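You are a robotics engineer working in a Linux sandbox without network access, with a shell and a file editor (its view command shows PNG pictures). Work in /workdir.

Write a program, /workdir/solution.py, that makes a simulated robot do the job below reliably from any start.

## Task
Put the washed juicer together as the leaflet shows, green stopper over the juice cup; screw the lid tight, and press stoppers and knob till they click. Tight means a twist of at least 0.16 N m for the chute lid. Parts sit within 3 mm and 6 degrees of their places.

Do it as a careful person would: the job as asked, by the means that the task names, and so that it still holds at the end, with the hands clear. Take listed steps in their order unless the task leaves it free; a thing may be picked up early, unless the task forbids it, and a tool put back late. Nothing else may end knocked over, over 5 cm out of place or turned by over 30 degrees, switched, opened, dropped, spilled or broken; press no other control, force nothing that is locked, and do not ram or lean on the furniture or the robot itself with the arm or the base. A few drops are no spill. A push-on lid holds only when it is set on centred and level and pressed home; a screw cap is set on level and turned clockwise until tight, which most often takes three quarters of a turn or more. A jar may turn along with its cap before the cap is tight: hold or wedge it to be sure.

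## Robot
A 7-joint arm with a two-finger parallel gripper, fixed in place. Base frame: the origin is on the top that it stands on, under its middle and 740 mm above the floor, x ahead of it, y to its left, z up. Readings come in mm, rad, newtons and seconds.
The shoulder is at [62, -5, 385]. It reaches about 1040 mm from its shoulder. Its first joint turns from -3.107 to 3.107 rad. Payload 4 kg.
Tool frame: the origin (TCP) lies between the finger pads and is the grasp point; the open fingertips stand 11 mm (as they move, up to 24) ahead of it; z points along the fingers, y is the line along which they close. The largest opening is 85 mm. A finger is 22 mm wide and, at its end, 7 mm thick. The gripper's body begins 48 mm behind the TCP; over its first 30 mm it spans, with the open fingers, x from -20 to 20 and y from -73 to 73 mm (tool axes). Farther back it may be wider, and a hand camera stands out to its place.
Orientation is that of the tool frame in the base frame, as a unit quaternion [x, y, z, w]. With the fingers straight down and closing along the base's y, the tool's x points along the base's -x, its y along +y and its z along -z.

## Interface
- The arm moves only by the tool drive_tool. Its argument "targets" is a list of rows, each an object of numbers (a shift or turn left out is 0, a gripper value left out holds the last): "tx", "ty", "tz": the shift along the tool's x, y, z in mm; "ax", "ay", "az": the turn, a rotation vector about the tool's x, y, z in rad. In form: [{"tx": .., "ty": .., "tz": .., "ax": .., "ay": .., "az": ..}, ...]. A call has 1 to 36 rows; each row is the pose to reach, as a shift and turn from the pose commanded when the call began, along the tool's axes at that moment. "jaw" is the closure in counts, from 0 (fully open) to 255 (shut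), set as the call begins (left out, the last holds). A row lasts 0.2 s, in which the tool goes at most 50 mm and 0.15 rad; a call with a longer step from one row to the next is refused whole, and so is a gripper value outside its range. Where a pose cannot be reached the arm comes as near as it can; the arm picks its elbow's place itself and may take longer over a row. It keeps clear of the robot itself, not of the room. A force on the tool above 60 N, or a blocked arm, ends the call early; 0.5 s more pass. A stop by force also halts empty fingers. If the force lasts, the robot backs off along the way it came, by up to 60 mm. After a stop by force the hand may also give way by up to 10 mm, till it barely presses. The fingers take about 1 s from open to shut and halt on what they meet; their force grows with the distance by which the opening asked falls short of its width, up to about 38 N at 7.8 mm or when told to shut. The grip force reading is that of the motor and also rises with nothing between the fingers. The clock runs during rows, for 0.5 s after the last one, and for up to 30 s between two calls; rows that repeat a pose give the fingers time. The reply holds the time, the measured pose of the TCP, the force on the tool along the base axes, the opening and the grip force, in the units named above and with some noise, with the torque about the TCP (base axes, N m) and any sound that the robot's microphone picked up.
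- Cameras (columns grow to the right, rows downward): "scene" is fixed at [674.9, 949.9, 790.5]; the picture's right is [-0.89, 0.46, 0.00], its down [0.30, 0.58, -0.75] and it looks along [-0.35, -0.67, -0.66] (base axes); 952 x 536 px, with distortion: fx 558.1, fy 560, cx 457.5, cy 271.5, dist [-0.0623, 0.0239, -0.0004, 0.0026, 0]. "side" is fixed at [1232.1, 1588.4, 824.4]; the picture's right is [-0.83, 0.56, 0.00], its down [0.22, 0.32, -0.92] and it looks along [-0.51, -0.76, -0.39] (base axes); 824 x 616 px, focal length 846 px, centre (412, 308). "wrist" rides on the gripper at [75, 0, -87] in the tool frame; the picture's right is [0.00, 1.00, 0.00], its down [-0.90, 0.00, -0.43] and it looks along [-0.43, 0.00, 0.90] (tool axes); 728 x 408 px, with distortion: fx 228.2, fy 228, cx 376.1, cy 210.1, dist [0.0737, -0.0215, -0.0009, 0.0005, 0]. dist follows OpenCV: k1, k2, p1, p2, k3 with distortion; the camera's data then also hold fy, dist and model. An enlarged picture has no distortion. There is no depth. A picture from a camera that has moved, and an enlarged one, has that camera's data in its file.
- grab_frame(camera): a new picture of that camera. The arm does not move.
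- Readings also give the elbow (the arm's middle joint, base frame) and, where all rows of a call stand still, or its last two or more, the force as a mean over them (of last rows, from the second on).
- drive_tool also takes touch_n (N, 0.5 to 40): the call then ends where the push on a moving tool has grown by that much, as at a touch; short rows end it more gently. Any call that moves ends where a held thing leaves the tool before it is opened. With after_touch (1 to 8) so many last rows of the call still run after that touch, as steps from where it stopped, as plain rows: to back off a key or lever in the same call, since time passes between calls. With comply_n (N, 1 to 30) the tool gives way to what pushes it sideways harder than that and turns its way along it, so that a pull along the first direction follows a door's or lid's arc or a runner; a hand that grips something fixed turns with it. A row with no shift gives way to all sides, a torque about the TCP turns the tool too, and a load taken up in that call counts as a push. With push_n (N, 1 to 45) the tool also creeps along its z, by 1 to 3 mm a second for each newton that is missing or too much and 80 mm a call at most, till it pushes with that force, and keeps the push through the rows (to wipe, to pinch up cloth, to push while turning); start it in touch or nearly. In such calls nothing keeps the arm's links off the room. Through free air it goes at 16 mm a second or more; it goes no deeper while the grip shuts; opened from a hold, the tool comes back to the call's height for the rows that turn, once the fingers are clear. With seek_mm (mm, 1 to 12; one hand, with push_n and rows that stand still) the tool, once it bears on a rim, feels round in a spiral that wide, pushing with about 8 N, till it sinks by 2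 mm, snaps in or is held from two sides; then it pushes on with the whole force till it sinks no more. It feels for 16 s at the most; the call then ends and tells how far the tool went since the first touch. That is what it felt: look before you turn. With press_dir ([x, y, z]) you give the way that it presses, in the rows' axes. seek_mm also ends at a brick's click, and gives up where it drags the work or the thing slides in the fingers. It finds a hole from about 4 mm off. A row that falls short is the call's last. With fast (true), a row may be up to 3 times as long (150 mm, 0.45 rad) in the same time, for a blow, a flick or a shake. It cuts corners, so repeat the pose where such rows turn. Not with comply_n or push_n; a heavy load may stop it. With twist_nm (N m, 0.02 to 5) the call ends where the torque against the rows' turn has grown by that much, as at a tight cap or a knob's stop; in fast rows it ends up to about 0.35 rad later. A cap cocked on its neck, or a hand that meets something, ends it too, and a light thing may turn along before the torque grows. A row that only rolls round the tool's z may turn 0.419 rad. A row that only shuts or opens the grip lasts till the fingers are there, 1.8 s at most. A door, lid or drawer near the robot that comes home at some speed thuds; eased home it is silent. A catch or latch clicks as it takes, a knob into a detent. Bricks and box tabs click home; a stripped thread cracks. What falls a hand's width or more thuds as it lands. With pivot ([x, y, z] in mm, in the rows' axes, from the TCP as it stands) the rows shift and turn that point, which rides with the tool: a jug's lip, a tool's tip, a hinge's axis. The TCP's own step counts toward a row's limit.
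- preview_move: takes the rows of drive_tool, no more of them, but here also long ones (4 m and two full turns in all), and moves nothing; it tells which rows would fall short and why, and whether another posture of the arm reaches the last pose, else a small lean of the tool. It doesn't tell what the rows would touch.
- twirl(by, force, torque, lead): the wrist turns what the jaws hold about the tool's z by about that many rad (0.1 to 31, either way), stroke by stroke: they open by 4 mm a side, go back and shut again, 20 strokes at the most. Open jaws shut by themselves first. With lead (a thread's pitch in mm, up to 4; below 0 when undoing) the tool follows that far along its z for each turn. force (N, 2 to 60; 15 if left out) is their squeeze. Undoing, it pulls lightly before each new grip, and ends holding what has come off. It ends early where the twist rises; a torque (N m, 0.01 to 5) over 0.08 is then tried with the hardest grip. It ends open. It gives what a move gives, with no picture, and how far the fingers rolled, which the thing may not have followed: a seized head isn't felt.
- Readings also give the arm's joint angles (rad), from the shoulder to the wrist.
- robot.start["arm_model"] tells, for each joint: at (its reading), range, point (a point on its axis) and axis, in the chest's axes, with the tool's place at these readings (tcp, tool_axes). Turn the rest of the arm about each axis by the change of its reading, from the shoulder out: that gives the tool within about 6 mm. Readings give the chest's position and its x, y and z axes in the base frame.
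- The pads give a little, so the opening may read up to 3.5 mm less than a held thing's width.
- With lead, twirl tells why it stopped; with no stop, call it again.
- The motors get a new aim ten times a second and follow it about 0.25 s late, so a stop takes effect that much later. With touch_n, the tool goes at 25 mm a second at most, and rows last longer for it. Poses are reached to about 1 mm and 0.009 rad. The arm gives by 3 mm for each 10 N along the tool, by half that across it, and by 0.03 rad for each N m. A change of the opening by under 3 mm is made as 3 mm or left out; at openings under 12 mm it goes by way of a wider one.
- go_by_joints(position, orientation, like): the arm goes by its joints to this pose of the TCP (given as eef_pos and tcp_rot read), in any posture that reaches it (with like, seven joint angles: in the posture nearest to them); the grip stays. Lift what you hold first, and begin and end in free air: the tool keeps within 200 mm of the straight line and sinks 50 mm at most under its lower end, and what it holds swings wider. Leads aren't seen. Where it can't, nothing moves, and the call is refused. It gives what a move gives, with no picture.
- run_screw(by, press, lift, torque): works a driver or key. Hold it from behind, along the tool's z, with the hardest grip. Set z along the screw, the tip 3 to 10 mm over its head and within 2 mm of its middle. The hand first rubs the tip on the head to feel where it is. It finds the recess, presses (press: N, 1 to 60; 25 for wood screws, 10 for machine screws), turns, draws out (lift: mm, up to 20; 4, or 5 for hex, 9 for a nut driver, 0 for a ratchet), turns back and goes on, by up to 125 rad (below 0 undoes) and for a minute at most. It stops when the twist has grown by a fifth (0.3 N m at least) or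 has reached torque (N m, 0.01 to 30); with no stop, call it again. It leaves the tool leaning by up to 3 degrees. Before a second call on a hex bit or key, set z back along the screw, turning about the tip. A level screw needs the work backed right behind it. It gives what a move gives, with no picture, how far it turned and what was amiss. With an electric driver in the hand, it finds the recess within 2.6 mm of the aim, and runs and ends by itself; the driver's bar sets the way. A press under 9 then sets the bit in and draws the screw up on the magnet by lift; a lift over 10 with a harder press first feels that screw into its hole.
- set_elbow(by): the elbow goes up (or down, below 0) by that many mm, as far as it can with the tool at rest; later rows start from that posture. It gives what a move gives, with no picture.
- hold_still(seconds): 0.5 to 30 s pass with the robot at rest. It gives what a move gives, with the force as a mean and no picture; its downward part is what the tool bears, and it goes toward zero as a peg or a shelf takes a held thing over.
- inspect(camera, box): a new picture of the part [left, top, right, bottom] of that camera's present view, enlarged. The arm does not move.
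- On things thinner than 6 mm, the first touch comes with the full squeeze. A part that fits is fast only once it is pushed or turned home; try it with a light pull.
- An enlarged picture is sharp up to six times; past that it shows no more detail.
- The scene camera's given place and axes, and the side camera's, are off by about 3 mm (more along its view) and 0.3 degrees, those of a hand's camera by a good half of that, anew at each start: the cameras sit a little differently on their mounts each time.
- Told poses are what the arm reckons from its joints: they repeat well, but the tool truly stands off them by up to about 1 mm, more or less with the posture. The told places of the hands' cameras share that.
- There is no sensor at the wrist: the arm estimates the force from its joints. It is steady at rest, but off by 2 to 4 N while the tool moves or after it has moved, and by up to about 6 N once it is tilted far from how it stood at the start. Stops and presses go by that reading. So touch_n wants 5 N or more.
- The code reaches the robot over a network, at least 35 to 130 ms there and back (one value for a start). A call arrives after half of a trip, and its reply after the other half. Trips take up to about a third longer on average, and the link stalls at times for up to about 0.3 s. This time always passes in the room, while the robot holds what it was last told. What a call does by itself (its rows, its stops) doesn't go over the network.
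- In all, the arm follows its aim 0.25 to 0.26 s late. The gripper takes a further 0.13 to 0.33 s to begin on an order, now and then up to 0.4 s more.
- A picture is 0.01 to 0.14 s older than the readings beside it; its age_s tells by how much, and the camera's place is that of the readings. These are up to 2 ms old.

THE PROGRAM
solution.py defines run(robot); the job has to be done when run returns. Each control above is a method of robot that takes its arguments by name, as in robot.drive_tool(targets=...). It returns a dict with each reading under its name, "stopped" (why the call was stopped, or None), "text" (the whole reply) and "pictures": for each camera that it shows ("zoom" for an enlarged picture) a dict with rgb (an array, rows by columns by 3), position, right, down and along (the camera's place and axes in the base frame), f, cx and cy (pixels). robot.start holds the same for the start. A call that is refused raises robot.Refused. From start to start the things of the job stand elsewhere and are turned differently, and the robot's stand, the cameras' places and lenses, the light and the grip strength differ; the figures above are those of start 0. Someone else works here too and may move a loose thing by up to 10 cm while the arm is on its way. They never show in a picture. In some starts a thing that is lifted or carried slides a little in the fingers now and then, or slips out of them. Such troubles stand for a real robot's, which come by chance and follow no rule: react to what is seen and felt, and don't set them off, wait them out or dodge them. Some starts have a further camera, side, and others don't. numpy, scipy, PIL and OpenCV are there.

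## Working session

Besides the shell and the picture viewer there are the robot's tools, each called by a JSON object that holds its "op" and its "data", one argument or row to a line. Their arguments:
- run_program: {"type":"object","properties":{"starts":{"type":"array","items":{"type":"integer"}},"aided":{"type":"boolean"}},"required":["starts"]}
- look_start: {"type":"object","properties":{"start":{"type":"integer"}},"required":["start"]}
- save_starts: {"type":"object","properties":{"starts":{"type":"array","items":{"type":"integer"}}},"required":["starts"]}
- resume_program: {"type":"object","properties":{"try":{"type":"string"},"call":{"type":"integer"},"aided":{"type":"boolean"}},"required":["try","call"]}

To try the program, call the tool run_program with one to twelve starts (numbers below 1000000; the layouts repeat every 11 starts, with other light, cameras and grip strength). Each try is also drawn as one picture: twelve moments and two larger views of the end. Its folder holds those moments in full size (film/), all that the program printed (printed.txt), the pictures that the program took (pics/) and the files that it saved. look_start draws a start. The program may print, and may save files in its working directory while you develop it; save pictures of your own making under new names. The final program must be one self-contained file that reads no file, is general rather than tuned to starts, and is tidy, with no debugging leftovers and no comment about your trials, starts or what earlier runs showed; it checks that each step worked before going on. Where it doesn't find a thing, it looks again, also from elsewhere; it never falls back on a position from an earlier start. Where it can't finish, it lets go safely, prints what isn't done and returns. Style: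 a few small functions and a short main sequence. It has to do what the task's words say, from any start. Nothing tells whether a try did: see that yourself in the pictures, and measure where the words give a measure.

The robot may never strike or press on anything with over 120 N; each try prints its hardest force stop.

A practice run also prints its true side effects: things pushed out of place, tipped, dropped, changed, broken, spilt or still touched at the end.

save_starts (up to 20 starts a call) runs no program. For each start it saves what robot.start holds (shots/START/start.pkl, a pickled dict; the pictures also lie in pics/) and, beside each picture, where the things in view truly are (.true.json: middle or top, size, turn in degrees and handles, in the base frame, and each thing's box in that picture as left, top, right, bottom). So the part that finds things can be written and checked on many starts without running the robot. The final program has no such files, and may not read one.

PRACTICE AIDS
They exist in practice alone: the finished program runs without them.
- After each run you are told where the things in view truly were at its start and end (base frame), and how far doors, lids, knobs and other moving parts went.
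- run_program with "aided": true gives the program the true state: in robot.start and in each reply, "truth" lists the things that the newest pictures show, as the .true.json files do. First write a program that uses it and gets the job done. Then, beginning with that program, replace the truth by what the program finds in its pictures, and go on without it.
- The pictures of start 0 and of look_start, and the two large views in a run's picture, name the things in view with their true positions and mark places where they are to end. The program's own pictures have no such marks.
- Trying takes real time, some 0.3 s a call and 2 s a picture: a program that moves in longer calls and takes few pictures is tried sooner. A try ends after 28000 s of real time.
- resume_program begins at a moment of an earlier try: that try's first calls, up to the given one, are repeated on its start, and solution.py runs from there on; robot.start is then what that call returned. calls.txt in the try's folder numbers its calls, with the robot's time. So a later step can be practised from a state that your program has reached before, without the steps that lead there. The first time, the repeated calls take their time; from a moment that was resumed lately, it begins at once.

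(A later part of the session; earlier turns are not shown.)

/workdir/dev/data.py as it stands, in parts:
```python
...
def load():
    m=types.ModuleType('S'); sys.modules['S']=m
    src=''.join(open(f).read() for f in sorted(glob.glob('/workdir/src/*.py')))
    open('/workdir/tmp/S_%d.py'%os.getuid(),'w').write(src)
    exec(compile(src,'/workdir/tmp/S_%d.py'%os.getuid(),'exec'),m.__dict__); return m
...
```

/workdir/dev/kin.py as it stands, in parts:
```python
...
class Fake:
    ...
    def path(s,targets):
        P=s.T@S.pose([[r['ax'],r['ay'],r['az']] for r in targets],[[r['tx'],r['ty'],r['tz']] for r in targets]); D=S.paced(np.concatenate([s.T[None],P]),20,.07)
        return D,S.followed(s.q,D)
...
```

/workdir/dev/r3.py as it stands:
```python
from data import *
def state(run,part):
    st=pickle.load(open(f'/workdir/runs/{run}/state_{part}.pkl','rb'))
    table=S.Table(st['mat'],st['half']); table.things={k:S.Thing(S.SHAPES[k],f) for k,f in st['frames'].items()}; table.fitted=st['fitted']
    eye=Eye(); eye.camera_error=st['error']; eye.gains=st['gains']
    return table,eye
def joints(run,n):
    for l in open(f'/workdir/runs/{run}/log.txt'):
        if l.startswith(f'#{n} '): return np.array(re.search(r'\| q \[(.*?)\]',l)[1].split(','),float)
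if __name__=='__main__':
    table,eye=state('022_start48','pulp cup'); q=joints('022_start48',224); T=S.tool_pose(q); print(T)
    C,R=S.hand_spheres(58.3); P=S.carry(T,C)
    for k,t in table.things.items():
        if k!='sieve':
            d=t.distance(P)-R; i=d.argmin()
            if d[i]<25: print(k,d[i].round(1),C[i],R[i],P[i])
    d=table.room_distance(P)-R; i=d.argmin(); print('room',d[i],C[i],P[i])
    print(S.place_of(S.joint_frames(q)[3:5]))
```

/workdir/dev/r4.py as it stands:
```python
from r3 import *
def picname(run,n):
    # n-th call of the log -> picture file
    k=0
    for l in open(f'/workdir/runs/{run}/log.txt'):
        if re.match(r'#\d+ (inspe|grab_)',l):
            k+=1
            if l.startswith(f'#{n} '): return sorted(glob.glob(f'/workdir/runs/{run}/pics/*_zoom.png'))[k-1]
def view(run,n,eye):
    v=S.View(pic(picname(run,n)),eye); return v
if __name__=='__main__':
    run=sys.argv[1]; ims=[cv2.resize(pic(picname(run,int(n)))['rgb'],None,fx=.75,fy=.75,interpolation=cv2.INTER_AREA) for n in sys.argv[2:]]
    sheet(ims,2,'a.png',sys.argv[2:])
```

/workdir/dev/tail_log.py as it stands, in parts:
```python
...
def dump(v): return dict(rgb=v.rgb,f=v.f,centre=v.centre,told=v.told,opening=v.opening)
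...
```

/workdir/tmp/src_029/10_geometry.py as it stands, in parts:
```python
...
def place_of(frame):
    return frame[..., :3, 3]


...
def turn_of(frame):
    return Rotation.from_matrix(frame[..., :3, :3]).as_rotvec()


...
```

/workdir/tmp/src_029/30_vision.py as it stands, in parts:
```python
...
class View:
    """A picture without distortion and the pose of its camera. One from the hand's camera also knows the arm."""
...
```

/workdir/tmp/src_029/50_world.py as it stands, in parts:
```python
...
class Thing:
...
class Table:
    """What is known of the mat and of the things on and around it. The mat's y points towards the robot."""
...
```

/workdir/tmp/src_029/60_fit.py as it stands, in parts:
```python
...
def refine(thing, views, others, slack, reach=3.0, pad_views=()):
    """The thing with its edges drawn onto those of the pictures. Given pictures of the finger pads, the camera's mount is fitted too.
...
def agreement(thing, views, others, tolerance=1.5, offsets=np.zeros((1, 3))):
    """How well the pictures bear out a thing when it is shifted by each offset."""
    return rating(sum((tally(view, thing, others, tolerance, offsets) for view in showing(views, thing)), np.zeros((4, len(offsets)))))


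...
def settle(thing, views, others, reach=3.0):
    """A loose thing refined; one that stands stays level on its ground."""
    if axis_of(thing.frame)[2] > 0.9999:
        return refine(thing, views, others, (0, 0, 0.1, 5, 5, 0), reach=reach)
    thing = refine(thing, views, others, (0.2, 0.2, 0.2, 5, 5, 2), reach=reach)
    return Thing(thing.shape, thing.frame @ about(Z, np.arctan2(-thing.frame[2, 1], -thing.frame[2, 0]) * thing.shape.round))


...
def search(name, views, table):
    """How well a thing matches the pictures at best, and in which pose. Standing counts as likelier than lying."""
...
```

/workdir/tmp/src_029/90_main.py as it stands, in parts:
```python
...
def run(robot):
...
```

```bash
cd /workdir && cat dev/data.py dev/s5.py dev/ed.py dev/build.sh; cat src/40_arm.py
```

```text
import sys,glob,json,pickle,re,numpy as np,cv2,importlib,os,types
from PIL import Image
np.set_printoptions(suppress=True,precision=2,linewidth=200)
def load():
    m=types.ModuleType('S'); sys.modules['S']=m
    src=''.join(open(f).read() for f in sorted(glob.glob('/workdir/src/*.py')))
    open('/workdir/tmp/S_%d.py'%os.getuid(),'w').write(src)
    exec(compile(src,'/workdir/tmp/S_%d.py'%os.getuid(),'exec'),m.__dict__); return m
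S=load(); S.log=lambda *a: None
KEY={'clear juice cup':'juice cup','black pulp cup':'pulp cup','green froth sieve':'sieve','juicer drum':'drum','orange shaft seal':'seal','grey wiper frame':'wiper','mesh strainer':'strainer','brown auger':'auger','red hopper':'hopper','black pusher':'pusher','mesh brush':'brush','green juice stopper':'green stopper','yellow pulp stopper':'yellow stopper','chute lid':'lid','speed knob':'knob','juicer motor base':'base'}
def truth(n):
    out={}
    for f in glob.glob(f'/workdir/shots/{n%11}/pics/*.true.json'):
        for t in json.load(open(f))['things']:
            if t['name'] in KEY: out[KEY[t['name']]]=t
    return out
class Eye:
    def __init__(s): s.camera_error=np.eye(4); s.opening=85.; s.gains=np.ones(3)
def pic(f):
    p=json.load(open(f[:-4]+'.json')); p['rgb']=np.array(Image.open(f).convert('RGB')); return p
def views(run,eye=None,pat='*_zoom.png'):
    eye=eye or Eye()
    return [S.View(pic(f),eye) for f in sorted(glob.glob(f'{run}/pics/{pat}'))]
def survey(n):
    return views(f'/workdir/runs/007_start{n+11}')
def draw(v,things,scale=2,sp=1.5,img=None):
    im=cv2.resize(v.rgb,None,fx=scale,fy=scale,interpolation=cv2.INTER_CUBIC) if img is None else img
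    for t in things:
        p,_,w=t.shape.edges(S.carry(S.inverse(t.frame),S.place_of(v.camera)))
        for (x,y),k in zip((v.project(S.carry(t.frame,p))+.5)*scale-.5,w):
            if abs(x)<5000 and abs(y)<5000: cv2.circle(im,(int(round(x*16)),int(round(y*16))),10,(255,0,255) if k>.5 else (0,255,255),-1,cv2.LINE_AA,4)
    return im
def crop(v,t,size=360,things=None,sp=3):
    c=v.project(t.middle); r=max(np.abs(v.project(S.carry(t.frame,t.shape.corners))-c).max()*1.15,10)
    k=size/2/r; M=np.array([[k,0,size/2-k*c[0]],[0,k,size/2-k*c[1]]])
    im=cv2.warpAffine(v.rgb,M,(size,size),flags=cv2.INTER_CUBIC)
    for u in things if things is not None else [t]:
        p,_,w=u.shape.edges(S.carry(S.inverse(u.frame),S.place_of(v.camera)))
        for (x,y),q in zip(v.project(S.carry(u.frame,p))*k+M[:,2],w):
            if abs(x)<5000 and abs(y)<5000: cv2.circle(im,(int(round(x*16)),int(round(y*16))),12,(255,0,255) if q>.5 else (0,255,255),-1,cv2.LINE_AA,4)
    return im
def sheet(ims,cols,out,labels=None):
    h,w=max(i.shape[0] for i in ims),max(i.shape[1] for i in ims); o=np.zeros((h*((len(ims)+cols-1)//cols),w*cols,3),'u1')
    for i,m in enumerate(ims):
        y,x=i//cols*h,i%cols*w; o[y:y+m.shape[0],x:x+m.shape[1]]=m
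        if labels: cv2.putText(o,str(labels[i]),(x+3,y+14),cv2.FONT_HERSHEY_SIMPLEX,.45,(255,255,0),1,cv2.LINE_AA)
    Image.fromarray(o).save('/workdir/pics/'+out)
def undump(d,eye):
    v=S.View.__new__(S.View); v.__dict__.update(d); v.arm=eye; v.size=np.array(v.rgb.shape[1::-1]); v.tool=v.told@S.inverse(S.CAMERA); return v
def found(n):
    mat,half,F=pickle.load(open(f'/workdir/tmp/found{n}.pkl','rb'))
    table=S.Table(F['base']@S.shift((0,-50,-12)),np.array([450.,180])); table.things={k:S.Thing(S.SHAPES[k],f) for k,f in F.items()}
    j=table.things['juice cup']
    if j.frame[2,2]<0: table.things['juice cup']=S.Thing(j.shape,S.shift(np.r_[j.middle[:2],12]))
    return table
def studied(s):
    d=pickle.load(open(f'/workdir/runs/008_start{s}/study.pkl','rb')); eye=Eye(); eye.camera_error=d['error']; eye.gains=d['gains']
    table=found(s%11); table.things['base']=S.Thing(S.BASE,d['base'])
    return table,{k:[undump(v,eye) for v in vs] for k,vs in d['views'].items()}
def err(t,th):
    if t is None or th is None: return ''
    c=S.carry(th.frame,th.shape.corners); tilt=np.degrees(S.angle_between(S.axis_of(th.frame),S.Z))
    mid=th.middle; e=mid-t['centre']
    bad=S.length(e[:2])>1.8 or abs(e[2])>2 or abs(tilt-t['tilt'])>3
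    return f"e {e.round(1)} tilt {tilt:.0f}/{t['tilt']} low {c[:,2].min():.1f}"+(' BAD' if bad else '')
# redo the first search on saved survey pictures
from r4 import *
import time
from multiprocessing import Pool
def one(run):
    cv2.setNumThreads(1); t0=time.process_time()
    table,eye=state(run,'survey'); old=dict(table.things); table.things={'base':old['base']}
    vs=[S.View(pic(f),eye) for f in sorted(glob.glob(f'/workdir/runs/{run}/pics/*_zoom.png'))[:10]]; out=[]
    for n in list(S.SHAPES)[1:]:
        sc,t=S.search(n,vs,table)
        if sc>S.FOUND: table.things[n]=t
        d=S.length(t.middle-old[n].middle) if t and n in old else -1
        if sc<.48 or abs(d)>2: out.append(f'{n} {sc:.2f} d{d:.0f}')
    return f'{run} {out} {time.process_time()-t0:.0f}s'
if __name__=='__main__':
    with Pool(2) as p:
        for o in p.imap(one,sys.argv[1:]): print(o,flush=True)
import os
def sub(f,a,b):
    f='/workdir/'+f if os.path.exists('/workdir/'+f) else '/workdir/src/'+f
    s=open(f).read(); assert s.count(a)==1,(f,a,s.count(a)); open(f,'w').write(s.replace(a,b))
#!/bin/bash
cd /workdir; if [ -n "$1" ]; then cat src/*.py dev/tail_log.py "$@" > solution.py; else cat src/*.py | grep -v '#dev$' > solution.py; fi
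python3 -c "import ast;ast.parse(open('solution.py').read())"

# ---------------------------------------------------------------- the arm and the hand

SHOULDER, UPPER_ARM, FOREARM, HAND = np.array([60.0, 0.0, 385.0]), 420.9, 314.5, 309.6
JOINT_LOW, JOINT_HIGH = np.array([[-3.0, -0.5, -3.0, 0.3, -3.0, -2.0, -3.0], [3.0, 2.1, 3.0, 2.5, 3.0, 2.0, 3.0]])
JOINT_AXES, JOINT_OFFSETS = np.array([Z, Y, -Z, Y, -Z, Y, -Z]), shift([SHOULDER, 0 * Z, 0 * Z, Z * UPPER_ARM, Z * FOREARM, 0 * Z, 0 * Z])
FLANGE = pose(Z * np.pi, Z * HAND)
POINTING_DOWN = about(Y, np.pi)
CAMERA = pose(at=(75, 0, -87.4)) @ about(Y, -0.445) @ about(Z, np.pi / 2)
FULLY_OPEN = 85.0
POLE = np.array([-15.0, 155.0])


def tip_reach(opening):
    """How far the fingertips stand ahead of the TCP: they swing forward as they close."""
    return 57.15 * np.sqrt(1 - (opening / 114.3 - 0.103) ** 2) - 32.8


def mirrored(spheres):
    spheres = np.vstack([spheres, np.array(spheres) * [1, -1, 1, 1]])
    return spheres[:, :3], spheres[:, 3]


def joined(*spheres):
    return [np.concatenate(column) for column in zip(*spheres)]


def gripper_spheres(opening):
    """Centres and radii of spheres that fill the fingers, their links and the palm."""
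    side, tip = opening / 2, tip_reach(opening)
    finger = [(x, side + 3.5, tip - back, 3.5) for x in (-7.5, 0, 7.5) for back in (3.5, 10, 17, 25, 34)]
    finger += [(x, side + out, tip - 1, 1) for x in (-10, 0, 10) for out in (1, 6)]
    finger += [(x, side + 9, tip - back, 4.5) for x in (-3.5, 3.5) for back in (10.5, 20, 31)]
    finger += [(x, side + out, tip - back, 10) for x in (-6, 6) for out, back in ((10, 46), (21, 51))]
    finger += [(0, side * share + out, (tip - 51) * share - back, 17) for share, out, back in ((0.6, 35, 36), (0.2, 48, 70))]
    finger += [(x, 13.2 + (side - 5.7) * share, (tip + 33) * share - 77.5, 7) for x in (-13, 13) for share in (0.4, 0.6, 0.8, 1)]
    return mirrored(finger + [(0, 0, -67, 20), (0, 18, -80, 23)])


def hand_spheres(opening):
    """Spheres that fill the whole hand. Those behind the fingers include room to spare."""
    body = [(-42, 0, -100, 27), (55, 0, -115, 18), (0, 0, -275, 58), (0, 0, -HAND, 62)]
    body = np.array(body + [(0, 0, -back, 46) for back in (120, 155, 195, 235)])
    return joined(gripper_spheres(opening), mirrored([(85, 8, -100, 26), (58, 22, -152, 30)]), (body[:, :3], body[:, 3]))


def joint_frames(joints):
    links = (offset @ about(axis, angle) for offset, axis, angle in zip(JOINT_OFFSETS, JOINT_AXES, np.moveaxis(joints, -1, 0)))
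    return np.array(list(accumulate(links, np.matmul)))


def tool_pose(joints):
    return joint_frames(joints)[-1] @ FLANGE


def followed(joints, path):
    """The joint angles along a path of tool poses. The arm takes each step with the least motion of its joints."""
    result = []
    for goal in np.repeat(path, 2, 0):
        frames = joint_frames(joints)
        tool, axes = frames[-1] @ FLANGE, np.einsum("nij,nj->ni", frames[:, :3, :3], JOINT_AXES)
        rates = np.c_[np.cross(axes, place_of(tool) - place_of(frames)) / 1000, axes]
        wanted = np.r_[(place_of(goal) - place_of(tool)) / 1000, turn_of(goal @ inverse(tool))]
        joints = joints + rates @ np.linalg.solve(rates.T @ rates + 1e-4 * np.eye(6), wanted)
        result.append(joints)
    return np.array(result[1::2])


def wrist_of(tools):
    """Where the wrist is, seen from the shoulder."""
    return place_of(tools) - axis_of(tools) * HAND - SHOULDER


def ball_joint(turn, sign):
    """The angles about z, y and z that make up a turn; the middle one has the given sign."""
    return (np.arctan2(sign * turn[..., 1, 2], sign * turn[..., 0, 2]), sign * np.arccos(np.clip(turn[..., 2, 2], -1, 1)),
            np.arctan2(sign * turn[..., 2, 1], -sign * turn[..., 2, 0]))


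def postures(tools):
    """Six sets of joint angles for each tool pose: the elbow up or a little to either side, the wrist bent either way."""
    wrist = wrist_of(tools)
    span = length(wrist)
    elbow = np.arccos(np.clip((span ** 2 - UPPER_ARM ** 2 - FOREARM ** 2) / (2 * UPPER_ARM * FOREARM), -1, 1))
    lean = np.arccos(wrist[:, 2] / span) - np.arctan2(FOREARM * np.sin(elbow), UPPER_ARM + FOREARM * np.cos(elbow))
    elbow_up, bend = about(Z, np.arctan2(wrist[:, 1], wrist[:, 0])) @ about(Y, lean), about(Y, elbow)
    options = []
    for swivel in (0, 0.4, -0.4):
        upper = pose(unit(wrist) * swivel) @ elbow_up
        first, second, third = ball_joint(upper, np.where(upper[:, 2, 0] > 0, -1, 1))
        rest = np.swapaxes(upper @ bend, 1, 2) @ tools @ about(Z, np.pi)
        for sign in (1, -1):
            fifth, sixth, seventh = ball_joint(rest, sign)
            options.append(np.c_[first, second, -third, elbow, -fifth, sixth, -seventh])
    return np.array(options)


def straight(start, end, steps):
    """Poses along the straight way from one pose to another, the last one included."""
    shares = np.arange(1, steps + 1)[:, None] / steps
    return shift(shares * (place_of(end) - place_of(start))) @ start @ pose(shares * turn_of(inverse(start) @ end))


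def paced(path, step, turn):
    """A path cut into rows of at most this length and turn, which start and end gently."""
    efforts = np.maximum(length(np.diff(place_of(path), axis=0)) / step, length(turn_of(inverse(path[:-1]) @ path[1:])) / turn)
    marks = np.r_[0, np.cumsum(efforts + 1e-9)]
    strides = np.ones(int(np.ceil(marks[-1] + (1.0 if marks[-1] > 2 else 0))))
    strides[[0, -1]] = 0.5
    positions = np.interp(np.cumsum(strides) / strides.sum() * marks[-1], marks, np.arange(len(path)))
    index = np.minimum(positions.astype(int), len(path) - 2)
    shares = (positions - index)[:, None]
    return (shift(shares * (place_of(path[index + 1]) - place_of(path[index]))) @ path[index]
            @ pose(shares * turn_of(inverse(path[index]) @ path[index + 1])))


class Arm:
    """The robot's calls in terms of poses in the base frame, with the latest readings."""

    def __init__(self, robot):
        self.robot = robot
        self.camera_error, self.gains = np.eye(4), np.ones(3)
        self.load, self.origin = None, None  # the thing in the fingers, in the tool's frame, and the frame that it was taken from
        self.clicks = 0
        self.read(robot.start)

    def read(self, reply):
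        self.tool = pose(Rotation.from_quat(reply["tcp_rot"]).as_rotvec(), reply["eef_pos"])
        self.joints, self.elbow, self.opening = np.array(reply["joint angles"]), np.array(reply["elbow"]), reply["grip_width"]
        self.force, self.torque, self.grip_force = np.array(reply["force"]), np.array(reply["torque"]), reply["gripper_force"]
        self.stopped = reply["stopped"]
        self.clicks += bool(re.search("heard.*(snap|click)", reply["text"]))

    def call(self, control, **arguments):
        self.read(getattr(self.robot, control)(**arguments))
        if self.load and "left the tool" in (self.stopped or ""):
            self.load = None
            raise Trouble("it slipped out of the fingers")

    @property
    def carried(self):
        """The thing in the fingers, in the base frame."""
        return self.load and Thing(self.load.shape, self.tool @ self.load.frame)

    def load_spheres(self):
        points = self.load.corners[::2] if self.load else np.zeros((0, 3))
        return points, np.full(len(points), 2.0)

    def rows(self, poses):
        steps = inverse(self.tool) @ poses
        return [dict(zip(("tx", "ty", "tz", "ax", "ay", "az"), row.tolist())) for row in np.c_[place_of(steps), turn_of(steps)]]

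    def drive(self, poses, **options):
        """Sends the poses as rows, less than half a turn in each call, until they end or a call is stopped."""
        count = 1 + np.argmax(np.r_[length(turn_of(inverse(self.tool) @ poses[:36]))[1:] > 2.85, True])
        self.call("drive_tool", targets=self.rows(poses[:count]), **options)
        if count < len(poses) and not self.stopped:
            self.drive(poses[count:], **options)

    def follow(self, path, **options):
        """Goes along a path through free air, briskly if the hand is empty, and comes to rest."""
        poses = paced(path, *((38, 0.12) if self.load else (70, 0.24)))
        self.drive(np.concatenate([poses, poses[-1:]]), fast=not self.load, **options)
        if self.stopped:
            raise Trouble(self.stopped)

    def glide(self, goal, step=25, **options):
        self.drive(paced(np.array([self.tool, goal]), step, 0.1), **options)

    def home_in(self, goal):
        """Goes to a pose nearby as exactly as the arm can, unless it meets something."""
        for allowed in (0.5, 0.8, 1.1):
            if self.miss(goal) > allowed:
                self.drive(np.concatenate([paced(np.array([self.tool, goal]), 25, 0.1), goal[None]]), touch_n=10)
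                if self.stopped:
                    break

    def miss(self, goal):
        """How far the tool is from a pose, counting a turn by what it moves at 60 mm."""
        return length(place_of(goal) - place_of(self.tool)) + 60 * length(turn_of(inverse(self.tool) @ goal))

    def set_jaw(self, opening):
        self.drive(self.tool[None], jaw=jaw_counts(opening))

    def raise_elbow(self):
        """Brings the elbow back over the line from the shoulder to the wrist if it has swung out."""
        if abs(np.cross(unit(wrist_of(self.tool) * [1, 1, 0]), self.elbow - SHOULDER)[2]) > 110:
            self.call("set_elbow", by=200)

    def go_by_joints(self, line):
        """Goes along a straight line of joint angles, in hops short enough to keep to it. A hop that is refused is made in rows."""
        hops = int(np.max(abs(line[-1] - line[0]))) + 1
        for start, end in pairwise(np.linspace(line[0], line[-1], hops + 1)):
            tools = tool_pose(np.linspace(start, end, 7))
            try:
                self.call("go_by_joints", position=place_of(tools[-1]).tolist(), like=end.tolist(),
                          orientation=Rotation.from_matrix(tools[-1, :3, :3]).as_quat().tolist())
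            except self.robot.Refused:
                self.follow(np.concatenate([self.tool[None], tools[1:]]))
            if self.stopped:
                raise Trouble(self.stopped)

    def stand_clear(self):
        with suppress(Trouble, self.robot.Refused):
            self.follow(np.array([self.tool, raised(self.tool, hand_spheres(self.opening), 400)]))

    def picture(self, points, zoom=6):
        """An enlarged picture from the hand's camera that holds these points."""
        lens = self.robot.start["pictures"]["wrist"]
        seen = carry(inverse(self.tool @ CAMERA), points)
        pixels = seen[:, :2] / np.maximum(seen[:, 2:], 20) * lens["f"] + [lens["cx"], lens["cy"]]
        frame = np.array(lens["rgb"].shape[1::-1])
        half = frame / 2 * np.clip(np.max(np.ptp(np.clip(pixels, 0, frame), axis=0) / frame), 1 / zoom, 0.9)
        middle = np.clip((np.clip(pixels.min(0), 0, frame) + np.clip(pixels.max(0), 0, frame)) / 2, half, frame - half)
        reply = self.robot.inspect(camera="wrist", box=np.r_[middle - half, middle + half].round().astype(int).tolist())
        return View(reply["pictures"]["zoom"], self)


def jaw_counts(opening):
    return int(np.clip(round(255 * (1 - opening / FULLY_OPEN)), 0, 255))
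```

```bash
cd /workdir && cat src/20_shapes.py; cat dev/kin.py
```

```text
# ---------------------------------------------------------------- shapes

class Lathe:
    """A solid of revolution. Its outline runs out along the bottom and up the outside, as (radius, height) corners.

    A word among the corners names the colour of the faces from there on."""

    def __init__(self, *outline, at=(0, 0)):
        corners, self.colours, colour = [], [], None
        for entry in outline:
            if isinstance(entry, str):
                colour = entry
            else:
                self.colours += [colour] if corners else []
                corners.append(entry)
        self.colours.append(colour)
        self.start = np.array(corners, float)
        self.step = np.roll(self.start, -1, 0) - self.start
        self.normal = unit(self.step[:, ::-1] * [1, -1])
        self.at = np.array([*at, 0.0])
        self.radius, self.top = self.start.max(0)
        self.corners = self.points(np.repeat(self.start, 24, 0), np.tile(full_turn(24), len(self.start)))

    @cached_property
    def depth_map(self):
        """Signed distance to the surface over radius and height, in half millimetres, with 80 mm around it."""
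        filled = np.zeros((int(2 * self.top) + 321, int(2 * self.radius) + 161), np.uint8)
        cv2.fillPoly(filled, [np.round((self.start + [0, 80]) * 2).astype(np.int32)], 1)
        return (ndimage.distance_transform_edt(1 - filled) - ndimage.distance_transform_edt(filled)) / 2

    def distance(self, points):
        x, y, z = np.moveaxis(points - self.at, -1, 0)
        rows, columns = self.depth_map.shape
        return self.depth_map[np.clip(2 * z + 160.5, 0, rows - 1).astype(int), np.minimum(2 * np.hypot(x, y) + 0.5, columns - 1).astype(int)]

    def points(self, outline, angles):
        """The points at these places of the outline and these angles round the axis."""
        return np.c_[outline[:, 0] * np.cos(angles), outline[:, 0] * np.sin(angles), outline[:, 1]] + self.at

    def hides(self, points, eye):
        """Which points the solid hides from an eye."""
        origin, ray = points - self.at, unit(eye - points)
        rise = np.where(abs(self.step[:, 1]) < 0.01, 0.01, self.step[:, 1])
        slope = self.step[:, 0] / rise
        reach, growth = self.start[:, 0] + slope * (origin[:, 2:] - self.start[:, 1]), slope * ray[:, 2:]
        a = np.sum(ray[:, :2] ** 2, 1)[:, None] - growth ** 2 + 1e-12
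        b = np.sum(ray[:, :2] * origin[:, :2], 1)[:, None] - reach * growth
        square = b ** 2 - a * (np.sum(origin[:, :2] ** 2, 1)[:, None] - reach ** 2)
        root = np.sqrt(np.maximum(square, 0))
        runs = np.stack([root - b, -root - b]) / a
        share = (origin[:, 2:] + runs * ray[:, 2:] - self.start[:, 1]) / rise
        return np.any((square > 0) & (runs > 0.5) & (share >= 0) & (share <= 1), (0, 2))

    def rims(self, eye, spacing):
        """Points, tangents and weights along the circles at the corners. Mere creases count less than outlines."""
        counts = np.where(self.start[:, 0] > 0, np.ceil(2 * np.pi * self.start[:, 0] / spacing), 0).astype(int)
        corner = np.repeat(np.arange(len(counts)), counts)
        angles = np.concatenate([full_turn(count) for count in counts if count])
        points = self.points(self.start[corner], angles)
        faces_eye = [np.sum((self.points(self.normal[face], angles) - self.at) * (eye - points), 1) > 0 for face in (corner - 1, corner)]
        painted = np.array(self.colours) != np.roll(self.colours, 1)
        bend = 1 - np.sum(self.normal * np.roll(self.normal, 1, 0), 1)
        weights = np.where((faces_eye[0] != faces_eye[1]) | painted[corner], 1.0, 0.4 * np.minimum(bend[corner], 1))
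        front = faces_eye[0] | faces_eye[1]
        return points[front], np.c_[-np.sin(angles), np.cos(angles), 0 * angles][front], weights[front]

    def limbs(self, eye, spacing):
        """Points, tangents and weights along the lines where the outer faces turn away from an eye."""
        x, y, z = eye - self.at
        cosine = (self.start[:, 0] + self.step[:, 0] / np.maximum(self.step[:, 1], 1e-6) * (z - self.start[:, 1])) / (np.hypot(x, y) + 1e-6)
        counts = np.where((self.step[:, 1] > 2) & (abs(cosine) < 1), np.ceil(length(self.step) / spacing), 0).astype(int)
        face = np.tile(np.repeat(np.arange(len(counts)), counts), 2)
        shares = np.tile(np.concatenate([(np.arange(count) + 0.5) / max(count, 1) for count in counts]), 2)
        angles = np.arctan2(y, x) + np.arccos(cosine[face]) * np.repeat([1, -1], counts.sum())
        points = self.points(self.start[face] + shares[:, None] * self.step[face] + 0.03 * self.normal[face], angles)
        return points, unit(self.points(self.step[face], angles) - self.at), np.ones(len(face))

    def skin(self, spacing):
        """Points spread evenly over the surface, their normals and their colours."""
        areas = 2 * np.pi * (self.start[:, 0] + self.step[:, 0] / 2) * length(self.step)
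        edges = np.r_[0, np.cumsum(areas)]
        marks = np.arange(spacing ** 2 / 2, edges[-1], spacing ** 2)
        face = np.searchsorted(edges, marks) - 1
        angles = np.arange(len(face)) * np.pi * (3 - np.sqrt(5))
        outline = self.start[face] + ((marks - edges[face]) / areas[face])[:, None] * self.step[face]
        return self.points(outline + 0.03 * self.normal[face], angles), self.points(self.normal[face], angles) - self.at, np.array(self.colours)[face]


class Box:
    def __init__(self, low, high):
        self.low, self.high, self.corners = low, high, np.transpose(combinations(*zip(low, high)))

    def distance(self, points):
        return box_distance(points, self.low, self.high)


class Shape:
    """Lathes that stand side by side on one frame; bulk holds further solids that only count as obstacles."""

    def __init__(self, *lathes, bulk=()):
        self.lathes, self.solids = lathes, (*lathes, *bulk)
        self.round = not any(lathe.at.any() for lathe in lathes[1:])
        self.radius, self.height = lathes[0].radius, max(lathe.top for lathe in lathes)
        self.corners = np.vstack([solid.corners for solid in self.solids])
        self.middle = lathes[0].at + Z * self.height / 2
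        self.size = length(self.corners - self.middle).max()

    @cached_property
    def colour(self):
        """The most vivid of its colours."""
        return max(self.lathes[0].colours, key=lambda colour: np.hypot(*COLOURS[colour][0][:2]))

    @cached_property
    def core(self):
        """The part of the shape that is the same all round."""
        return self if self.round else Shape(self.lathes[0])

    @cached_property
    def details(self):
        """Its further lathes, each as a shape of its own."""
        return [Shape(lathe) for lathe in self.lathes[1:]]

    def distance(self, points):
        return np.min([solid.distance(points) for solid in self.solids], 0)

    def hides(self, points, eye):
        return np.any([lathe.hides(points, eye) for lathe in self.lathes], 0)

    def edges(self, eye):
        """The points, tangents and weights of the edges that an eye sees, all in the shape's own frame."""
        pieces = [kind(eye, np.sqrt(self.size) * 0.6) for lathe in self.lathes for kind in (lathe.rims, lathe.limbs)]
        points, tangents, weights = (np.concatenate(column) for column in zip(*pieces))
        seen = ~self.hides(points, eye)
        return points[seen], tangents[seen], weights[seen]

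    @cached_property
    def skin(self):
        return [np.concatenate(column) for column in zip(*(lathe.skin(np.sqrt(self.radius * self.height) / 4) for lathe in self.lathes))]

    def patches(self, eye):
        """The points of the surface that an eye sees well, and their colours."""
        points, normals, colours = self.skin
        facing = np.sum(normals * unit(eye - points), 1) > 0.3
        points, colours = points[facing], colours[facing]
        seen = ~self.hides(points, eye)
        return points[seen], colours[seen]


class Pads:
    """The edges of the wide open finger pads that the hand's camera sees against the background, in the tool's frame."""
    ends = np.array([[(10.4, 43.5, 8.5), (10.4, 48, 8.5)], [(-4, 42.5, 11), (6, 42.5, 11)], [(-10.6, 42.5, 1), (-10.6, 42.5, -20)]])
    ends, middle = np.vstack([ends, ends * [1, -1, 1]]), np.zeros(3)

    def edges(self, eye):
        points = np.linspace(self.ends[:, 0], self.ends[:, 1], 8)
        return np.vstack(points), np.vstack(unit(np.gradient(points, axis=0))), np.full(points.size // 3, 20.0)


def cup_shape(colour):
    return Shape(Lathe(colour, (0, 0), (27, 0), (28, 1), (29.7, 85), (27.7, 85), (26, 3), (0, 3)))


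def stopper_shape(colour):
    return Shape(Lathe(colour, (0, 0), (3.5, 0), (5, 1.5), (5, 12.5), (7, 12.5), (9, 14.5), (9, 25), (7, 27), (0, 27)))


def socket(colour, x):
    return Lathe(colour, (5.1, 22), (9.4, 22), (9.4, 33.8), (6.7, 33.8), (5.1, 32.3), at=(x, 0))


def cup_ring(x):
    return Lathe("grey", (28.8, 8), (32.4, 8), (32.4, 12.2), (30.2, 12.2), (28.8, 10.2), at=(x, 0))


PADS = Pads()
BASE = Shape(Lathe("red", (0, 8), (61, 8), (57.3, 110), "black", (57.1, 115.7), "grey", (57.1, 126.5), (54.7, 126.5), (52.7, 123.5),
                   (52.7, 115.7), "black", (5, 115.7), "metal", (5, 146), (2.8, 152), (0, 152)),
             cup_ring(100), cup_ring(-100),
             Lathe("grey", (10.6, 8), (14, 8), (14, 35.7), (12, 35.7), (10.6, 33.8), at=(-122, 55)),
             Lathe("metal", (0, 8), (4.3, 8), (4.3, 21), (2.9, 23.8), (0, 23.8), at=(122, 55)))
STAND = Shape(Lathe("white", (5.5, 0), (10, 0), (10, 10), (7, 10), (5.5, 8.5)))
KNOB = Shape(Lathe("metal", (0, 15), (4.3, 15), (4.3, 1.5), (5.8, 0), (11.9, 0), (12.8, 1), (12.8, 14), (12.3, 14.5), (11.2, 18.7), (0, 18.9)))
BRUSH = Shape(Lathe("white", (0, 0), (8.5, 0), (10, 1.5), (10, 50), (5, 68), "green", (8, 68), (8, 96), (0, 96)))
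SIEVE = Shape(Lathe("metal", (0, 0), (21, 0), (21, 2.5), (25.7, 20), "green", (29.8, 20), (29.8, 30), (23.8, 30), (22.9, 29), (22.9, 20),
                    "metal", (18.5, 2), (0, 2)))
DRUM = Shape(Lathe("smoke", (12.2, 0), (51.8, 0), (51.8, 55), (48.9, 55), (48.9, 3), (12.2, 3)), socket("green", 81), socket("yellow", -81),
             bulk=[Box((50, -18, 2), (94, 18, 22)), Box((-94, -18, 2), (-50, 18, 22))])
SEAL = Shape(Lathe("orange", (7.3, 0), (10.2, 0), (11.7, 1.5), (11.7, 18.5), (10.2, 20), (7.3, 20), (5.7, 18.4), (5.7, 1.6)))
WIPER = Shape(Lathe("grey", (39.8, 53), (46.4, 53), (46.4, 64.8), (45.1, 66), (41.5, 66), (39.8, 64.3)),
              Lathe("grey", (39.5, 0), (47.5, 0), (47.5, 7.8), (46.2, 9), (41.4, 9), (39.5, 7.2)),
              bulk=[Lathe((40, 9), (47.5, 9), (47.5, 52), (40, 52))])
STRAINER = Shape(Lathe("black", (12.7, 0), (37.5, 0), (37.5, 3), "metal", (38, 4), (38, 70), "black", (38.7, 70), (38.7, 79), (36.3, 79),
                       (34.6, 77), (35.8, 3), (12.7, 3)))
AUGER = Shape(Lathe("brown", (0, 20), (7, 20), (7, 0), (29, 0), (32.7, 4), (28, 21), (9.5, 52), (8.9, 53), (8.9, 70.3), (7, 72), (0, 72)),
              bulk=[Lathe((0, 21), (30, 21), (15, 53.5), (0, 53.5))])
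LID = Shape(Lathe("black", (52.3, 0), (55.5, 0), (55.5, 13), "smoke", (54.3, 13), (54.3, 45), (22.3, 45), (22.3, 85), (20, 85), (20, 112),
                  (17, 112), (17, 42), (52.3, 42)))
HOPPER = Shape(Lathe("red", (20.6, 0), (23.5, 0), (23.5, 17), (47.8, 40), (43.3, 40), (20.6, 18.3)))
PUSHER = Shape(Lathe("black", (0, 0), (13.8, 0), (16, 2.2), (16, 56), (20, 56), (20, 91.5), (17.5, 94), (0, 94)))

SHAPES = {  # large and plain ones first: what has been found can no longer be mistaken for something else
    "base": BASE, "hopper": HOPPER, "lid": LID, "drum": DRUM, "strainer": STRAINER, "pulp cup": cup_shape("black"), "pusher": PUSHER,
    "auger": AUGER, "wiper": WIPER, "sieve": SIEVE, "brush": BRUSH, "seal": SEAL, "green stopper": stopper_shape("green"),
    "yellow stopper": stopper_shape("yellow"), "juice cup": cup_shape("clear"), "stand": STAND, "other stand": STAND, "knob": KNOB}
# kinematic stand-in: whole job without vision
from data import *
import time,traceback
from multiprocessing import Pool
from scipy.spatial.transform import Rotation as R
LOW,HIGH=np.array([[-3.1,-2.2,-3.1,-2.55,-3.1,-2.07,-3.1],[3.1,2.2,3.1,2.55,3.1,2.07,3.1]])
class Fake:
    class Refused(Exception): pass
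    def __init__(s,n):
        st=pickle.load(open(f'/workdir/shots/{n}/start.pkl','rb')); s.q=np.array(st['joint angles']); s.T=S.tool_pose(s.q); s.w=85.; s.t=0; s.notes=[]; s.start=s.reply(); s.byj=0; s.elb=0; s.arm=None; s.table=None; s.watch=None
    def reply(s,text='',stopped=None):
        return {'tcp_rot':R.from_matrix(s.T[:3,:3]).as_quat(),'eef_pos':s.T[:3,3],'joint angles':s.q,'elbow':S.joint_frames(s.q)[3][:3,3],'grip_width':s.w,'force':[0,0,0],'gripper_force':20*(s.w<84),'torque':[0,0,0],'text':text,'stopped':stopped}
    def path(s,targets):
        P=s.T@S.pose([[r['ax'],r['ay'],r['az']] for r in targets],[[r['tx'],r['ty'],r['tz']] for r in targets]); D=S.paced(np.concatenate([s.T[None],P]),20,.07)
        return D,S.followed(s.q,D)
    def preview_move(s,targets):
        D,Q=s.path(targets); return {'text':'ok' if ((Q>LOW)&(Q<HIGH)).all() else 'fall short'}
    def check(s,Q,free):
        if not ((Q>LOW)&(Q<HIGH)).all(): s.notes.append(f'LIMIT {s.watch} {Q[0]} {Q[-1]} '+'>'.join(f.name for f in traceback.extract_stack()[-8:-3]))
        F=S.joint_frames(Q); el=F[3][:,2,3].min()
        if el<340: s.notes.append(f'ELBOW {s.watch} {el:.0f}')
        if free:
            g=s.table.clearance(F[-1]@S.FLANGE,S.joined(S.hand_spheres(s.w),s.arm.load_spheres()))
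            if g.min()<min(g[0],g[-1],4)-2: s.notes.append(f'GAP {s.watch} {g[0]:.0f} {g.min():.0f} {g[-1]:.0f}')
    def drive_tool(s,targets,jaw=None,**k):
        D,Q=s.path(targets); s.check(Q,'fast' in k); s.q=Q[-1]; s.T=D[-1]; s.t+=.2*len(targets)+.65
        if S.length(S.place_of(S.tool_pose(s.q))-S.place_of(s.T))>3: s.notes.append(f'UNREACHED {s.watch} {s.q}')
        if jaw is not None: s.w=85*(1-jaw/255)
        return s.reply()
    def go_by_joints(s,position,orientation,like):
        s.check(np.linspace(s.q,like,10),True); s.t+=1+np.abs(like-s.q).max()/.35; s.q=np.array(like); s.T=S.tool_pose(s.q); s.byj+=1; return s.reply()
    def set_elbow(s,by):
        s.elb+=1; s.t+=2
        for i in range(150):
            F=S.joint_frames(s.q); ax=np.einsum('nij,nj->ni',F[:,:3,:3],S.JOINT_AXES); J=np.c_[np.cross(ax,s.T[:3,3]-S.place_of(F))/1000,ax]; nv=np.linalg.svd(J.T)[2][-1]
            h=lambda q:S.joint_frames(q)[3][2,3]; q=max((S.followed(s.q+d*nv,s.T[None])[0] for d in(.04,-.04)),key=h)
            if h(q)<h(s.q)+.05 or not((q>LOW)&(q<HIGH)).all(): break
            s.q=q
        return s.reply()
    def twirl(s,**k): return s.reply(stopped='torque asked for')
def one(n):
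    cv2.setNumThreads(1); t0=time.process_time()
    table=found(n)
    if n==0: table.things['knob']=S.Thing(S.KNOB,S.pose((0,np.pi/2,0),(542,-45,12.8)))
    r=Fake(n); arm=S.Arm(r); r.arm=arm; r.table=table; arm.picture=lambda *a,**k:None
    for k,t in table.things.items():
        if 'stopper' in k and abs(t.frame[2,2])<.4:
            a=S.unit(S.axis_of(t.frame)*[1,1,0]); table.things[k]=S.Thing(t.shape,S.pose(np.cross(S.Z,a)*np.pi/2,np.r_[t.middle[:2],21])@S.shift(-t.shape.middle))
    L=[]; S.log=lambda *a: L.append(f'{r.watch}:'+' '.join(str(x) for x in a)) if a[0]=='route' or a[0]=='plan' and a[2]>2 and a[3]>18 else 0
    S.print=lambda *a: L.append('!!'+str(a[0]))
    S.study=lambda arm,table,name: S.close_views(arm,table,name); S.lower=lambda arm,part,seated: arm.glide(seated,step=4)
    def seating(table,name,views):
        g=S.goal_of(table,name); return -3.8 if S.length(S.place_of(g)-S.place_of(table.things[name].frame))<5 else None
    S.seating=seating; S.aim=lambda *a: np.eye(4); S.check_surroundings=lambda *a:0; S.last_look=lambda arm,table,name,v: table.things[name]; S.refine=lambda t,*a,**k:t; S.has_slid=lambda *a:False; S.check_load=lambda *a:0; S.keep=lambda *a,**k:0; S.dump=lambda v:0
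    sj=arm.set_jaw
    def set_jaw(w):
        sj(w); p=S.PARTS.get(r.watch)
        for g in p.grips if p else ():
            if w==g.width-g.squeeze: arm.opening=r.w=g.width
    arm.set_jaw=set_jaw
    def pd(arm,table,name,*a,pd=pd0): pd(arm,table,name,*a); arm.clicks=1
    S.press_down=pd
    try:
        things=table.things; table.things={}; S.survey(arm,table,S.whole_length(table,10)); table.things=things
        for k in S.PARTS: S.fit_part(arm,table,k)
    except S.Trouble as t: L.append(f'STOP {t}')
    return f'== {n} t {r.t:.0f} byj {r.byj} elbow {r.elb} cpu {time.process_time()-t0:.0f}\n  '+'\n  '.join(x[:220] for x in (L+r.notes)[:14])
pd0=S.press_down
if __name__=='__main__':
    with Pool(2) as p:
        for o in p.imap(one,[int(a) for a in sys.argv[1:]]): print(o,flush=True)
```

```bash
cd /workdir && cat > dev/c1.py <<'E'
# calibration variants on saved pictures
from r4 import *
import time
from multiprocessing import Pool
def setup(run):
    table,eye=state(run,'survey'); old=eye.camera_error.copy(); eye.camera_error=np.eye(4)
    fs=sorted(glob.glob(f'/workdir/runs/{run}/pics/*_zoom.png')); vs=[S.View(pic(f),eye) for f in fs[:18]]
    c=f'/workdir/tmp/base_{run}.pkl'
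    if not os.path.exists(c):
        t=S.Table(table.mat,table.half); sc,b=S.search('base',vs[:10],t); pickle.dump(b.frame,open(c,'wb'))
    return table,eye,old,vs[:10],vs[10::2],vs[11::2],S.Thing(S.BASE,pickle.load(open(c,'rb')))
def quality(base,bv,pv):
    return S.agreement(base,bv,[],.7)[0]
def one(run):
    cv2.setNumThreads(1); table,eye,old,sv,bv,pv,b0=setup(run); views=sv+bv; out=[]
    for reach,twice,slack in ((4,1,1),(4,2,1),(8,1,1),(8,2,1),(6,2,2)):
        eye.camera_error=np.eye(4); S.MOUNT_SLACK=np.array([.003,.003,.003,2,2,3])*slack
        b=S.settle(b0,views,[])
        for i in range(twice): b=S.refine(b,views,[],(0,0,.1,5,5,0),reach if i==0 else 4,pv)
        out.append(f'{quality(b,bv,pv):.2f} {(S.turn_of(eye.camera_error)*1000).round(0)}{S.place_of(eye.camera_error).round(1)}')
    return run[4:]+' '+' | '.join(out)
if __name__=='__main__':
    with Pool(2) as p:
        for o in p.imap(one,sys.argv[1:]): print(o,flush=True)
E
export OMP_NUM_THREADS=1 OPENBLAS_NUM_THREADS=1; cd dev; time timeout 550 python3 c1.py 029_start105 028_start98 029_start99 029_start100 029_start102 029_start103
```

```text
start105 0.45 [1. 2. 1.][ 1.  -0.  -0.9] | 0.45 [2. 3. 1.][ 0.9  0.  -0.9] | 0.45 [1. 2. 1.][ 1.   0.  -0.9] | 0.45 [2. 3. 1.][ 0.9  0.  -0.9] | 0.45 [2. 3. 1.][ 0.9  0.  -0.9]
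start98 0.48 [ 1. -2. -1.][-2.2 -0.9  4. ] | 0.57 [ 2. -4. -0.][-1.9 -0.8  3.9] | 0.57 [ 2. -4. -0.][-1.9 -0.8  3.9] | 0.57 [ 2. -4. -0.][-1.9 -0.8  3.9] | 0.57 [ 2. -4. -0.][-1.9 -0.8  3.9]
start99 0.59 [-1. -1.  2.][ 0.7 -0.2  3.5] | 0.59 [-1. -1.  2.][ 0.7 -0.2  3.5] | 0.59 [-1. -1.  2.][ 0.7 -0.2  3.5] | 0.59 [-1. -1.  2.][ 0.7 -0.2  3.5] | 0.59 [-1. -1.  2.][ 0.7 -0.2  3.5]
start100 0.57 [-2. -1.  1.][-0.1  1.3  0.9] | 0.57 [-3. -1.  1.][-0.1  1.3  0.9] | 0.57 [-3. -1.  1.][-0.1  1.3  0.9] | 0.57 [-3. -1.  1.][-0.1  1.3  0.9] | 0.57 [-3. -1.  1.][-0.1  1.3  0.9]
start102 0.55 [0. 3. 1.][-0.5 -0.5  0. ] | 0.55 [0. 3. 0.][-0.5 -0.5  0. ] | 0.55 [0. 3. 1.][-0.5 -0.5  0. ] | 0.55 [0. 3. 0.][-0.5 -0.5  0. ] | 0.55 [0. 3. 0.][-0.5 -0.5  0. ]
start103 0.55 [-2. -2.  4.][ 1.3 -0.7  1. ] | 0.55 [-2. -2.  4.][ 1.4 -0.7  1. ] | 0.55 [-1. -2.  4.][ 1.3 -0.6  1. ] | 0.55 [-2. -2.  4.][ 1.4 -0.7  1. ] | 0.55 [-2. -2.  4.][ 1.4 -0.7  1. ]
real	1m33.489s
user	2m50.051s
sys	0m2.190s
```

```bash
cd /workdir && cat > dev/c2.py <<'E'
from c1 import *
run=sys.argv[1]
table,eye,old,sv,bv,pv,b0=setup(run); views=sv+bv
b=S.settle(b0,views,[])
print('start',S.place_of(b.frame),[round(S.agreement(b,[v],[],.7)[0],2) for v in bv])
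for name,slack,p in (('std',(0,0,.1,5,5,0),pv),('z',(0,0,.1,5,5,5),pv),('all',(.05,.05,.1,5,5,5),pv)):
    eye.camera_error=np.eye(4); c=b
    for i in range(3): c=S.refine(c,views,[],slack,6,p)
    print(name,quality(c,bv,pv).round(2),S.place_of(c.frame),S.turn_of(c.frame)*57.3,(S.turn_of(eye.camera_error)*1000).round(1),S.place_of(eye.camera_error).round(1),[round(S.agreement(c,[v],[],.7)[0],2) for v in bv])
eye.camera_error=np.eye(4)
for v in bv:
    c=S.refine(b,[v],[],(0,0,.1,9,9,0),6); c=S.refine(c,[v],[],(0,0,.1,9,9,0),4); print('single',S.place_of(c.frame),S.agreement(c,[v],[],.7), S.place_of(v.camera), v.f)
    c=S.refine(b,[v],[],(0,0,.1,9,9,9),6); c=S.refine(c,[v],[],(0,0,.1,9,9,9),4); print('  singlez',S.place_of(c.frame),S.agreement(c,[v],[],.7))
E
export OMP_NUM_THREADS=1 OPENBLAS_NUM_THREADS=1; cd dev; timeout 250 python3 c2.py 029_start105; timeout 250 python3 c2.py 029_start103; grep -i "motor base" ../runs/029_start105/*.txt | head -3 | cut -c1-400; ls ../runs/029_start105 | head -30
```

```text
start [426.05 -75.49  12.  ] [np.float64(0.22), np.float64(0.21), np.float64(0.39), np.float64(0.37)]
std 0.45 [424.41 -75.37  12.  ] [ 0.    0.   44.75] [1.5 2.7 0.6] [ 0.9  0.  -0.9] [np.float64(0.52), np.float64(0.32), np.float64(0.32), np.float64(0.5)]
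z 0.47 [424.27 -75.26  10.83] [ 0.    0.   44.74] [1.9 2.5 0.7] [ 1.   0.1 -0.9] [np.float64(0.54), np.float64(0.36), np.float64(0.33), np.float64(0.51)]
all 0.46 [424.31 -75.36  10.91] [-0.08  0.01 44.78] [1.9 2.4 0.8] [ 1.   0.  -0.9] [np.float64(0.54), np.float64(0.34), np.float64(0.32), np.float64(0.51)]
single [422.63 -74.59  12.  ] [0.5] [539.  -12.5 391.4] 556.2
  singlez [422.2  -74.71  10.23] [0.52]
single [425.3  -72.01  12.  ] [0.51] [427.9 -77.6 417.5] 959.2
  singlez [425.28 -72.05  11.46] [0.51]
single [426.05 -74.48  12.  ] [0.49] [ 315.2 -141.1  391.7] 554.4
  singlez [426.08 -74.45  11.75] [0.5]
single [425.09 -74.25  12.  ] [0.58] [ 538.4 -141.3  391.3] 859.3
  singlez [424.93 -74.15  11.39] [0.58]
start [352.83 -73.94  12.  ] [np.float64(0.54), np.float64(0.27), np.float64(0.32), np.float64(0.38)]
std 0.55 [353.3 -74.6  12. ] [ 0.    0.   45.01] [-1.6 -2.   3.9] [ 1.4 -0.7  1. ] [np.float64(0.55), np.float64(0.44), np.float64(0.49), np.float64(0.55)]
z 0.55 [353.32 -74.61  12.19] [ 0.  0. 45.] [-1.6 -2.1  3.9] [ 1.4 -0.7  1. ] [np.float64(0.55), np.float64(0.44), np.float64(0.49), np.float64(0.56)]
all 0.55 [353.38 -74.72  12.2 ] [-0.09 -0.   45.01] [-1.6 -2.   3.8] [ 1.3 -0.7  1. ] [np.float64(0.55), np.float64(0.45), np.float64(0.49), np.float64(0.55)]
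single [352.72 -73.74  12.  ] [0.54] [465.3 -11.8 391.7] 556.2
  singlez [353.   -73.65  13.27] [0.56]
single [354.34 -73.98  12.  ] [0.43] [354.  -73.3 417.6] 959.2
  singlez [354.36 -73.94  13.44] [0.45]
single [353.54 -75.22  12.  ] [0.5] [ 241.4 -138.9  391.9] 554.5
  singlez [353.27 -75.41  13.38] [0.5]
single [354.11 -73.92  12.  ] [0.55] [ 464.5 -136.4  392. ] 863.1
  singlez [354.36 -74.06  12.94] [0.56]
calls.txt
film
film.png
load_01.pkl
load_02.pkl
load_03.pkl
load_04.pkl
load_05.pkl
load_06.pkl
load_07.pkl
load_08.pkl
load_09.pkl
load_10.pkl
load_11.pkl
load_12.pkl
load_13.pkl
load_14.pkl
load_15.pkl
log.txt
pics
printed.txt
solution.py
state_auger.pkl
state_brush.pkl
state_drum.pkl
state_green stopper.pkl
state_hopper.pkl
state_juice cup.pkl
state_knob.pkl
state_lid.pkl
```

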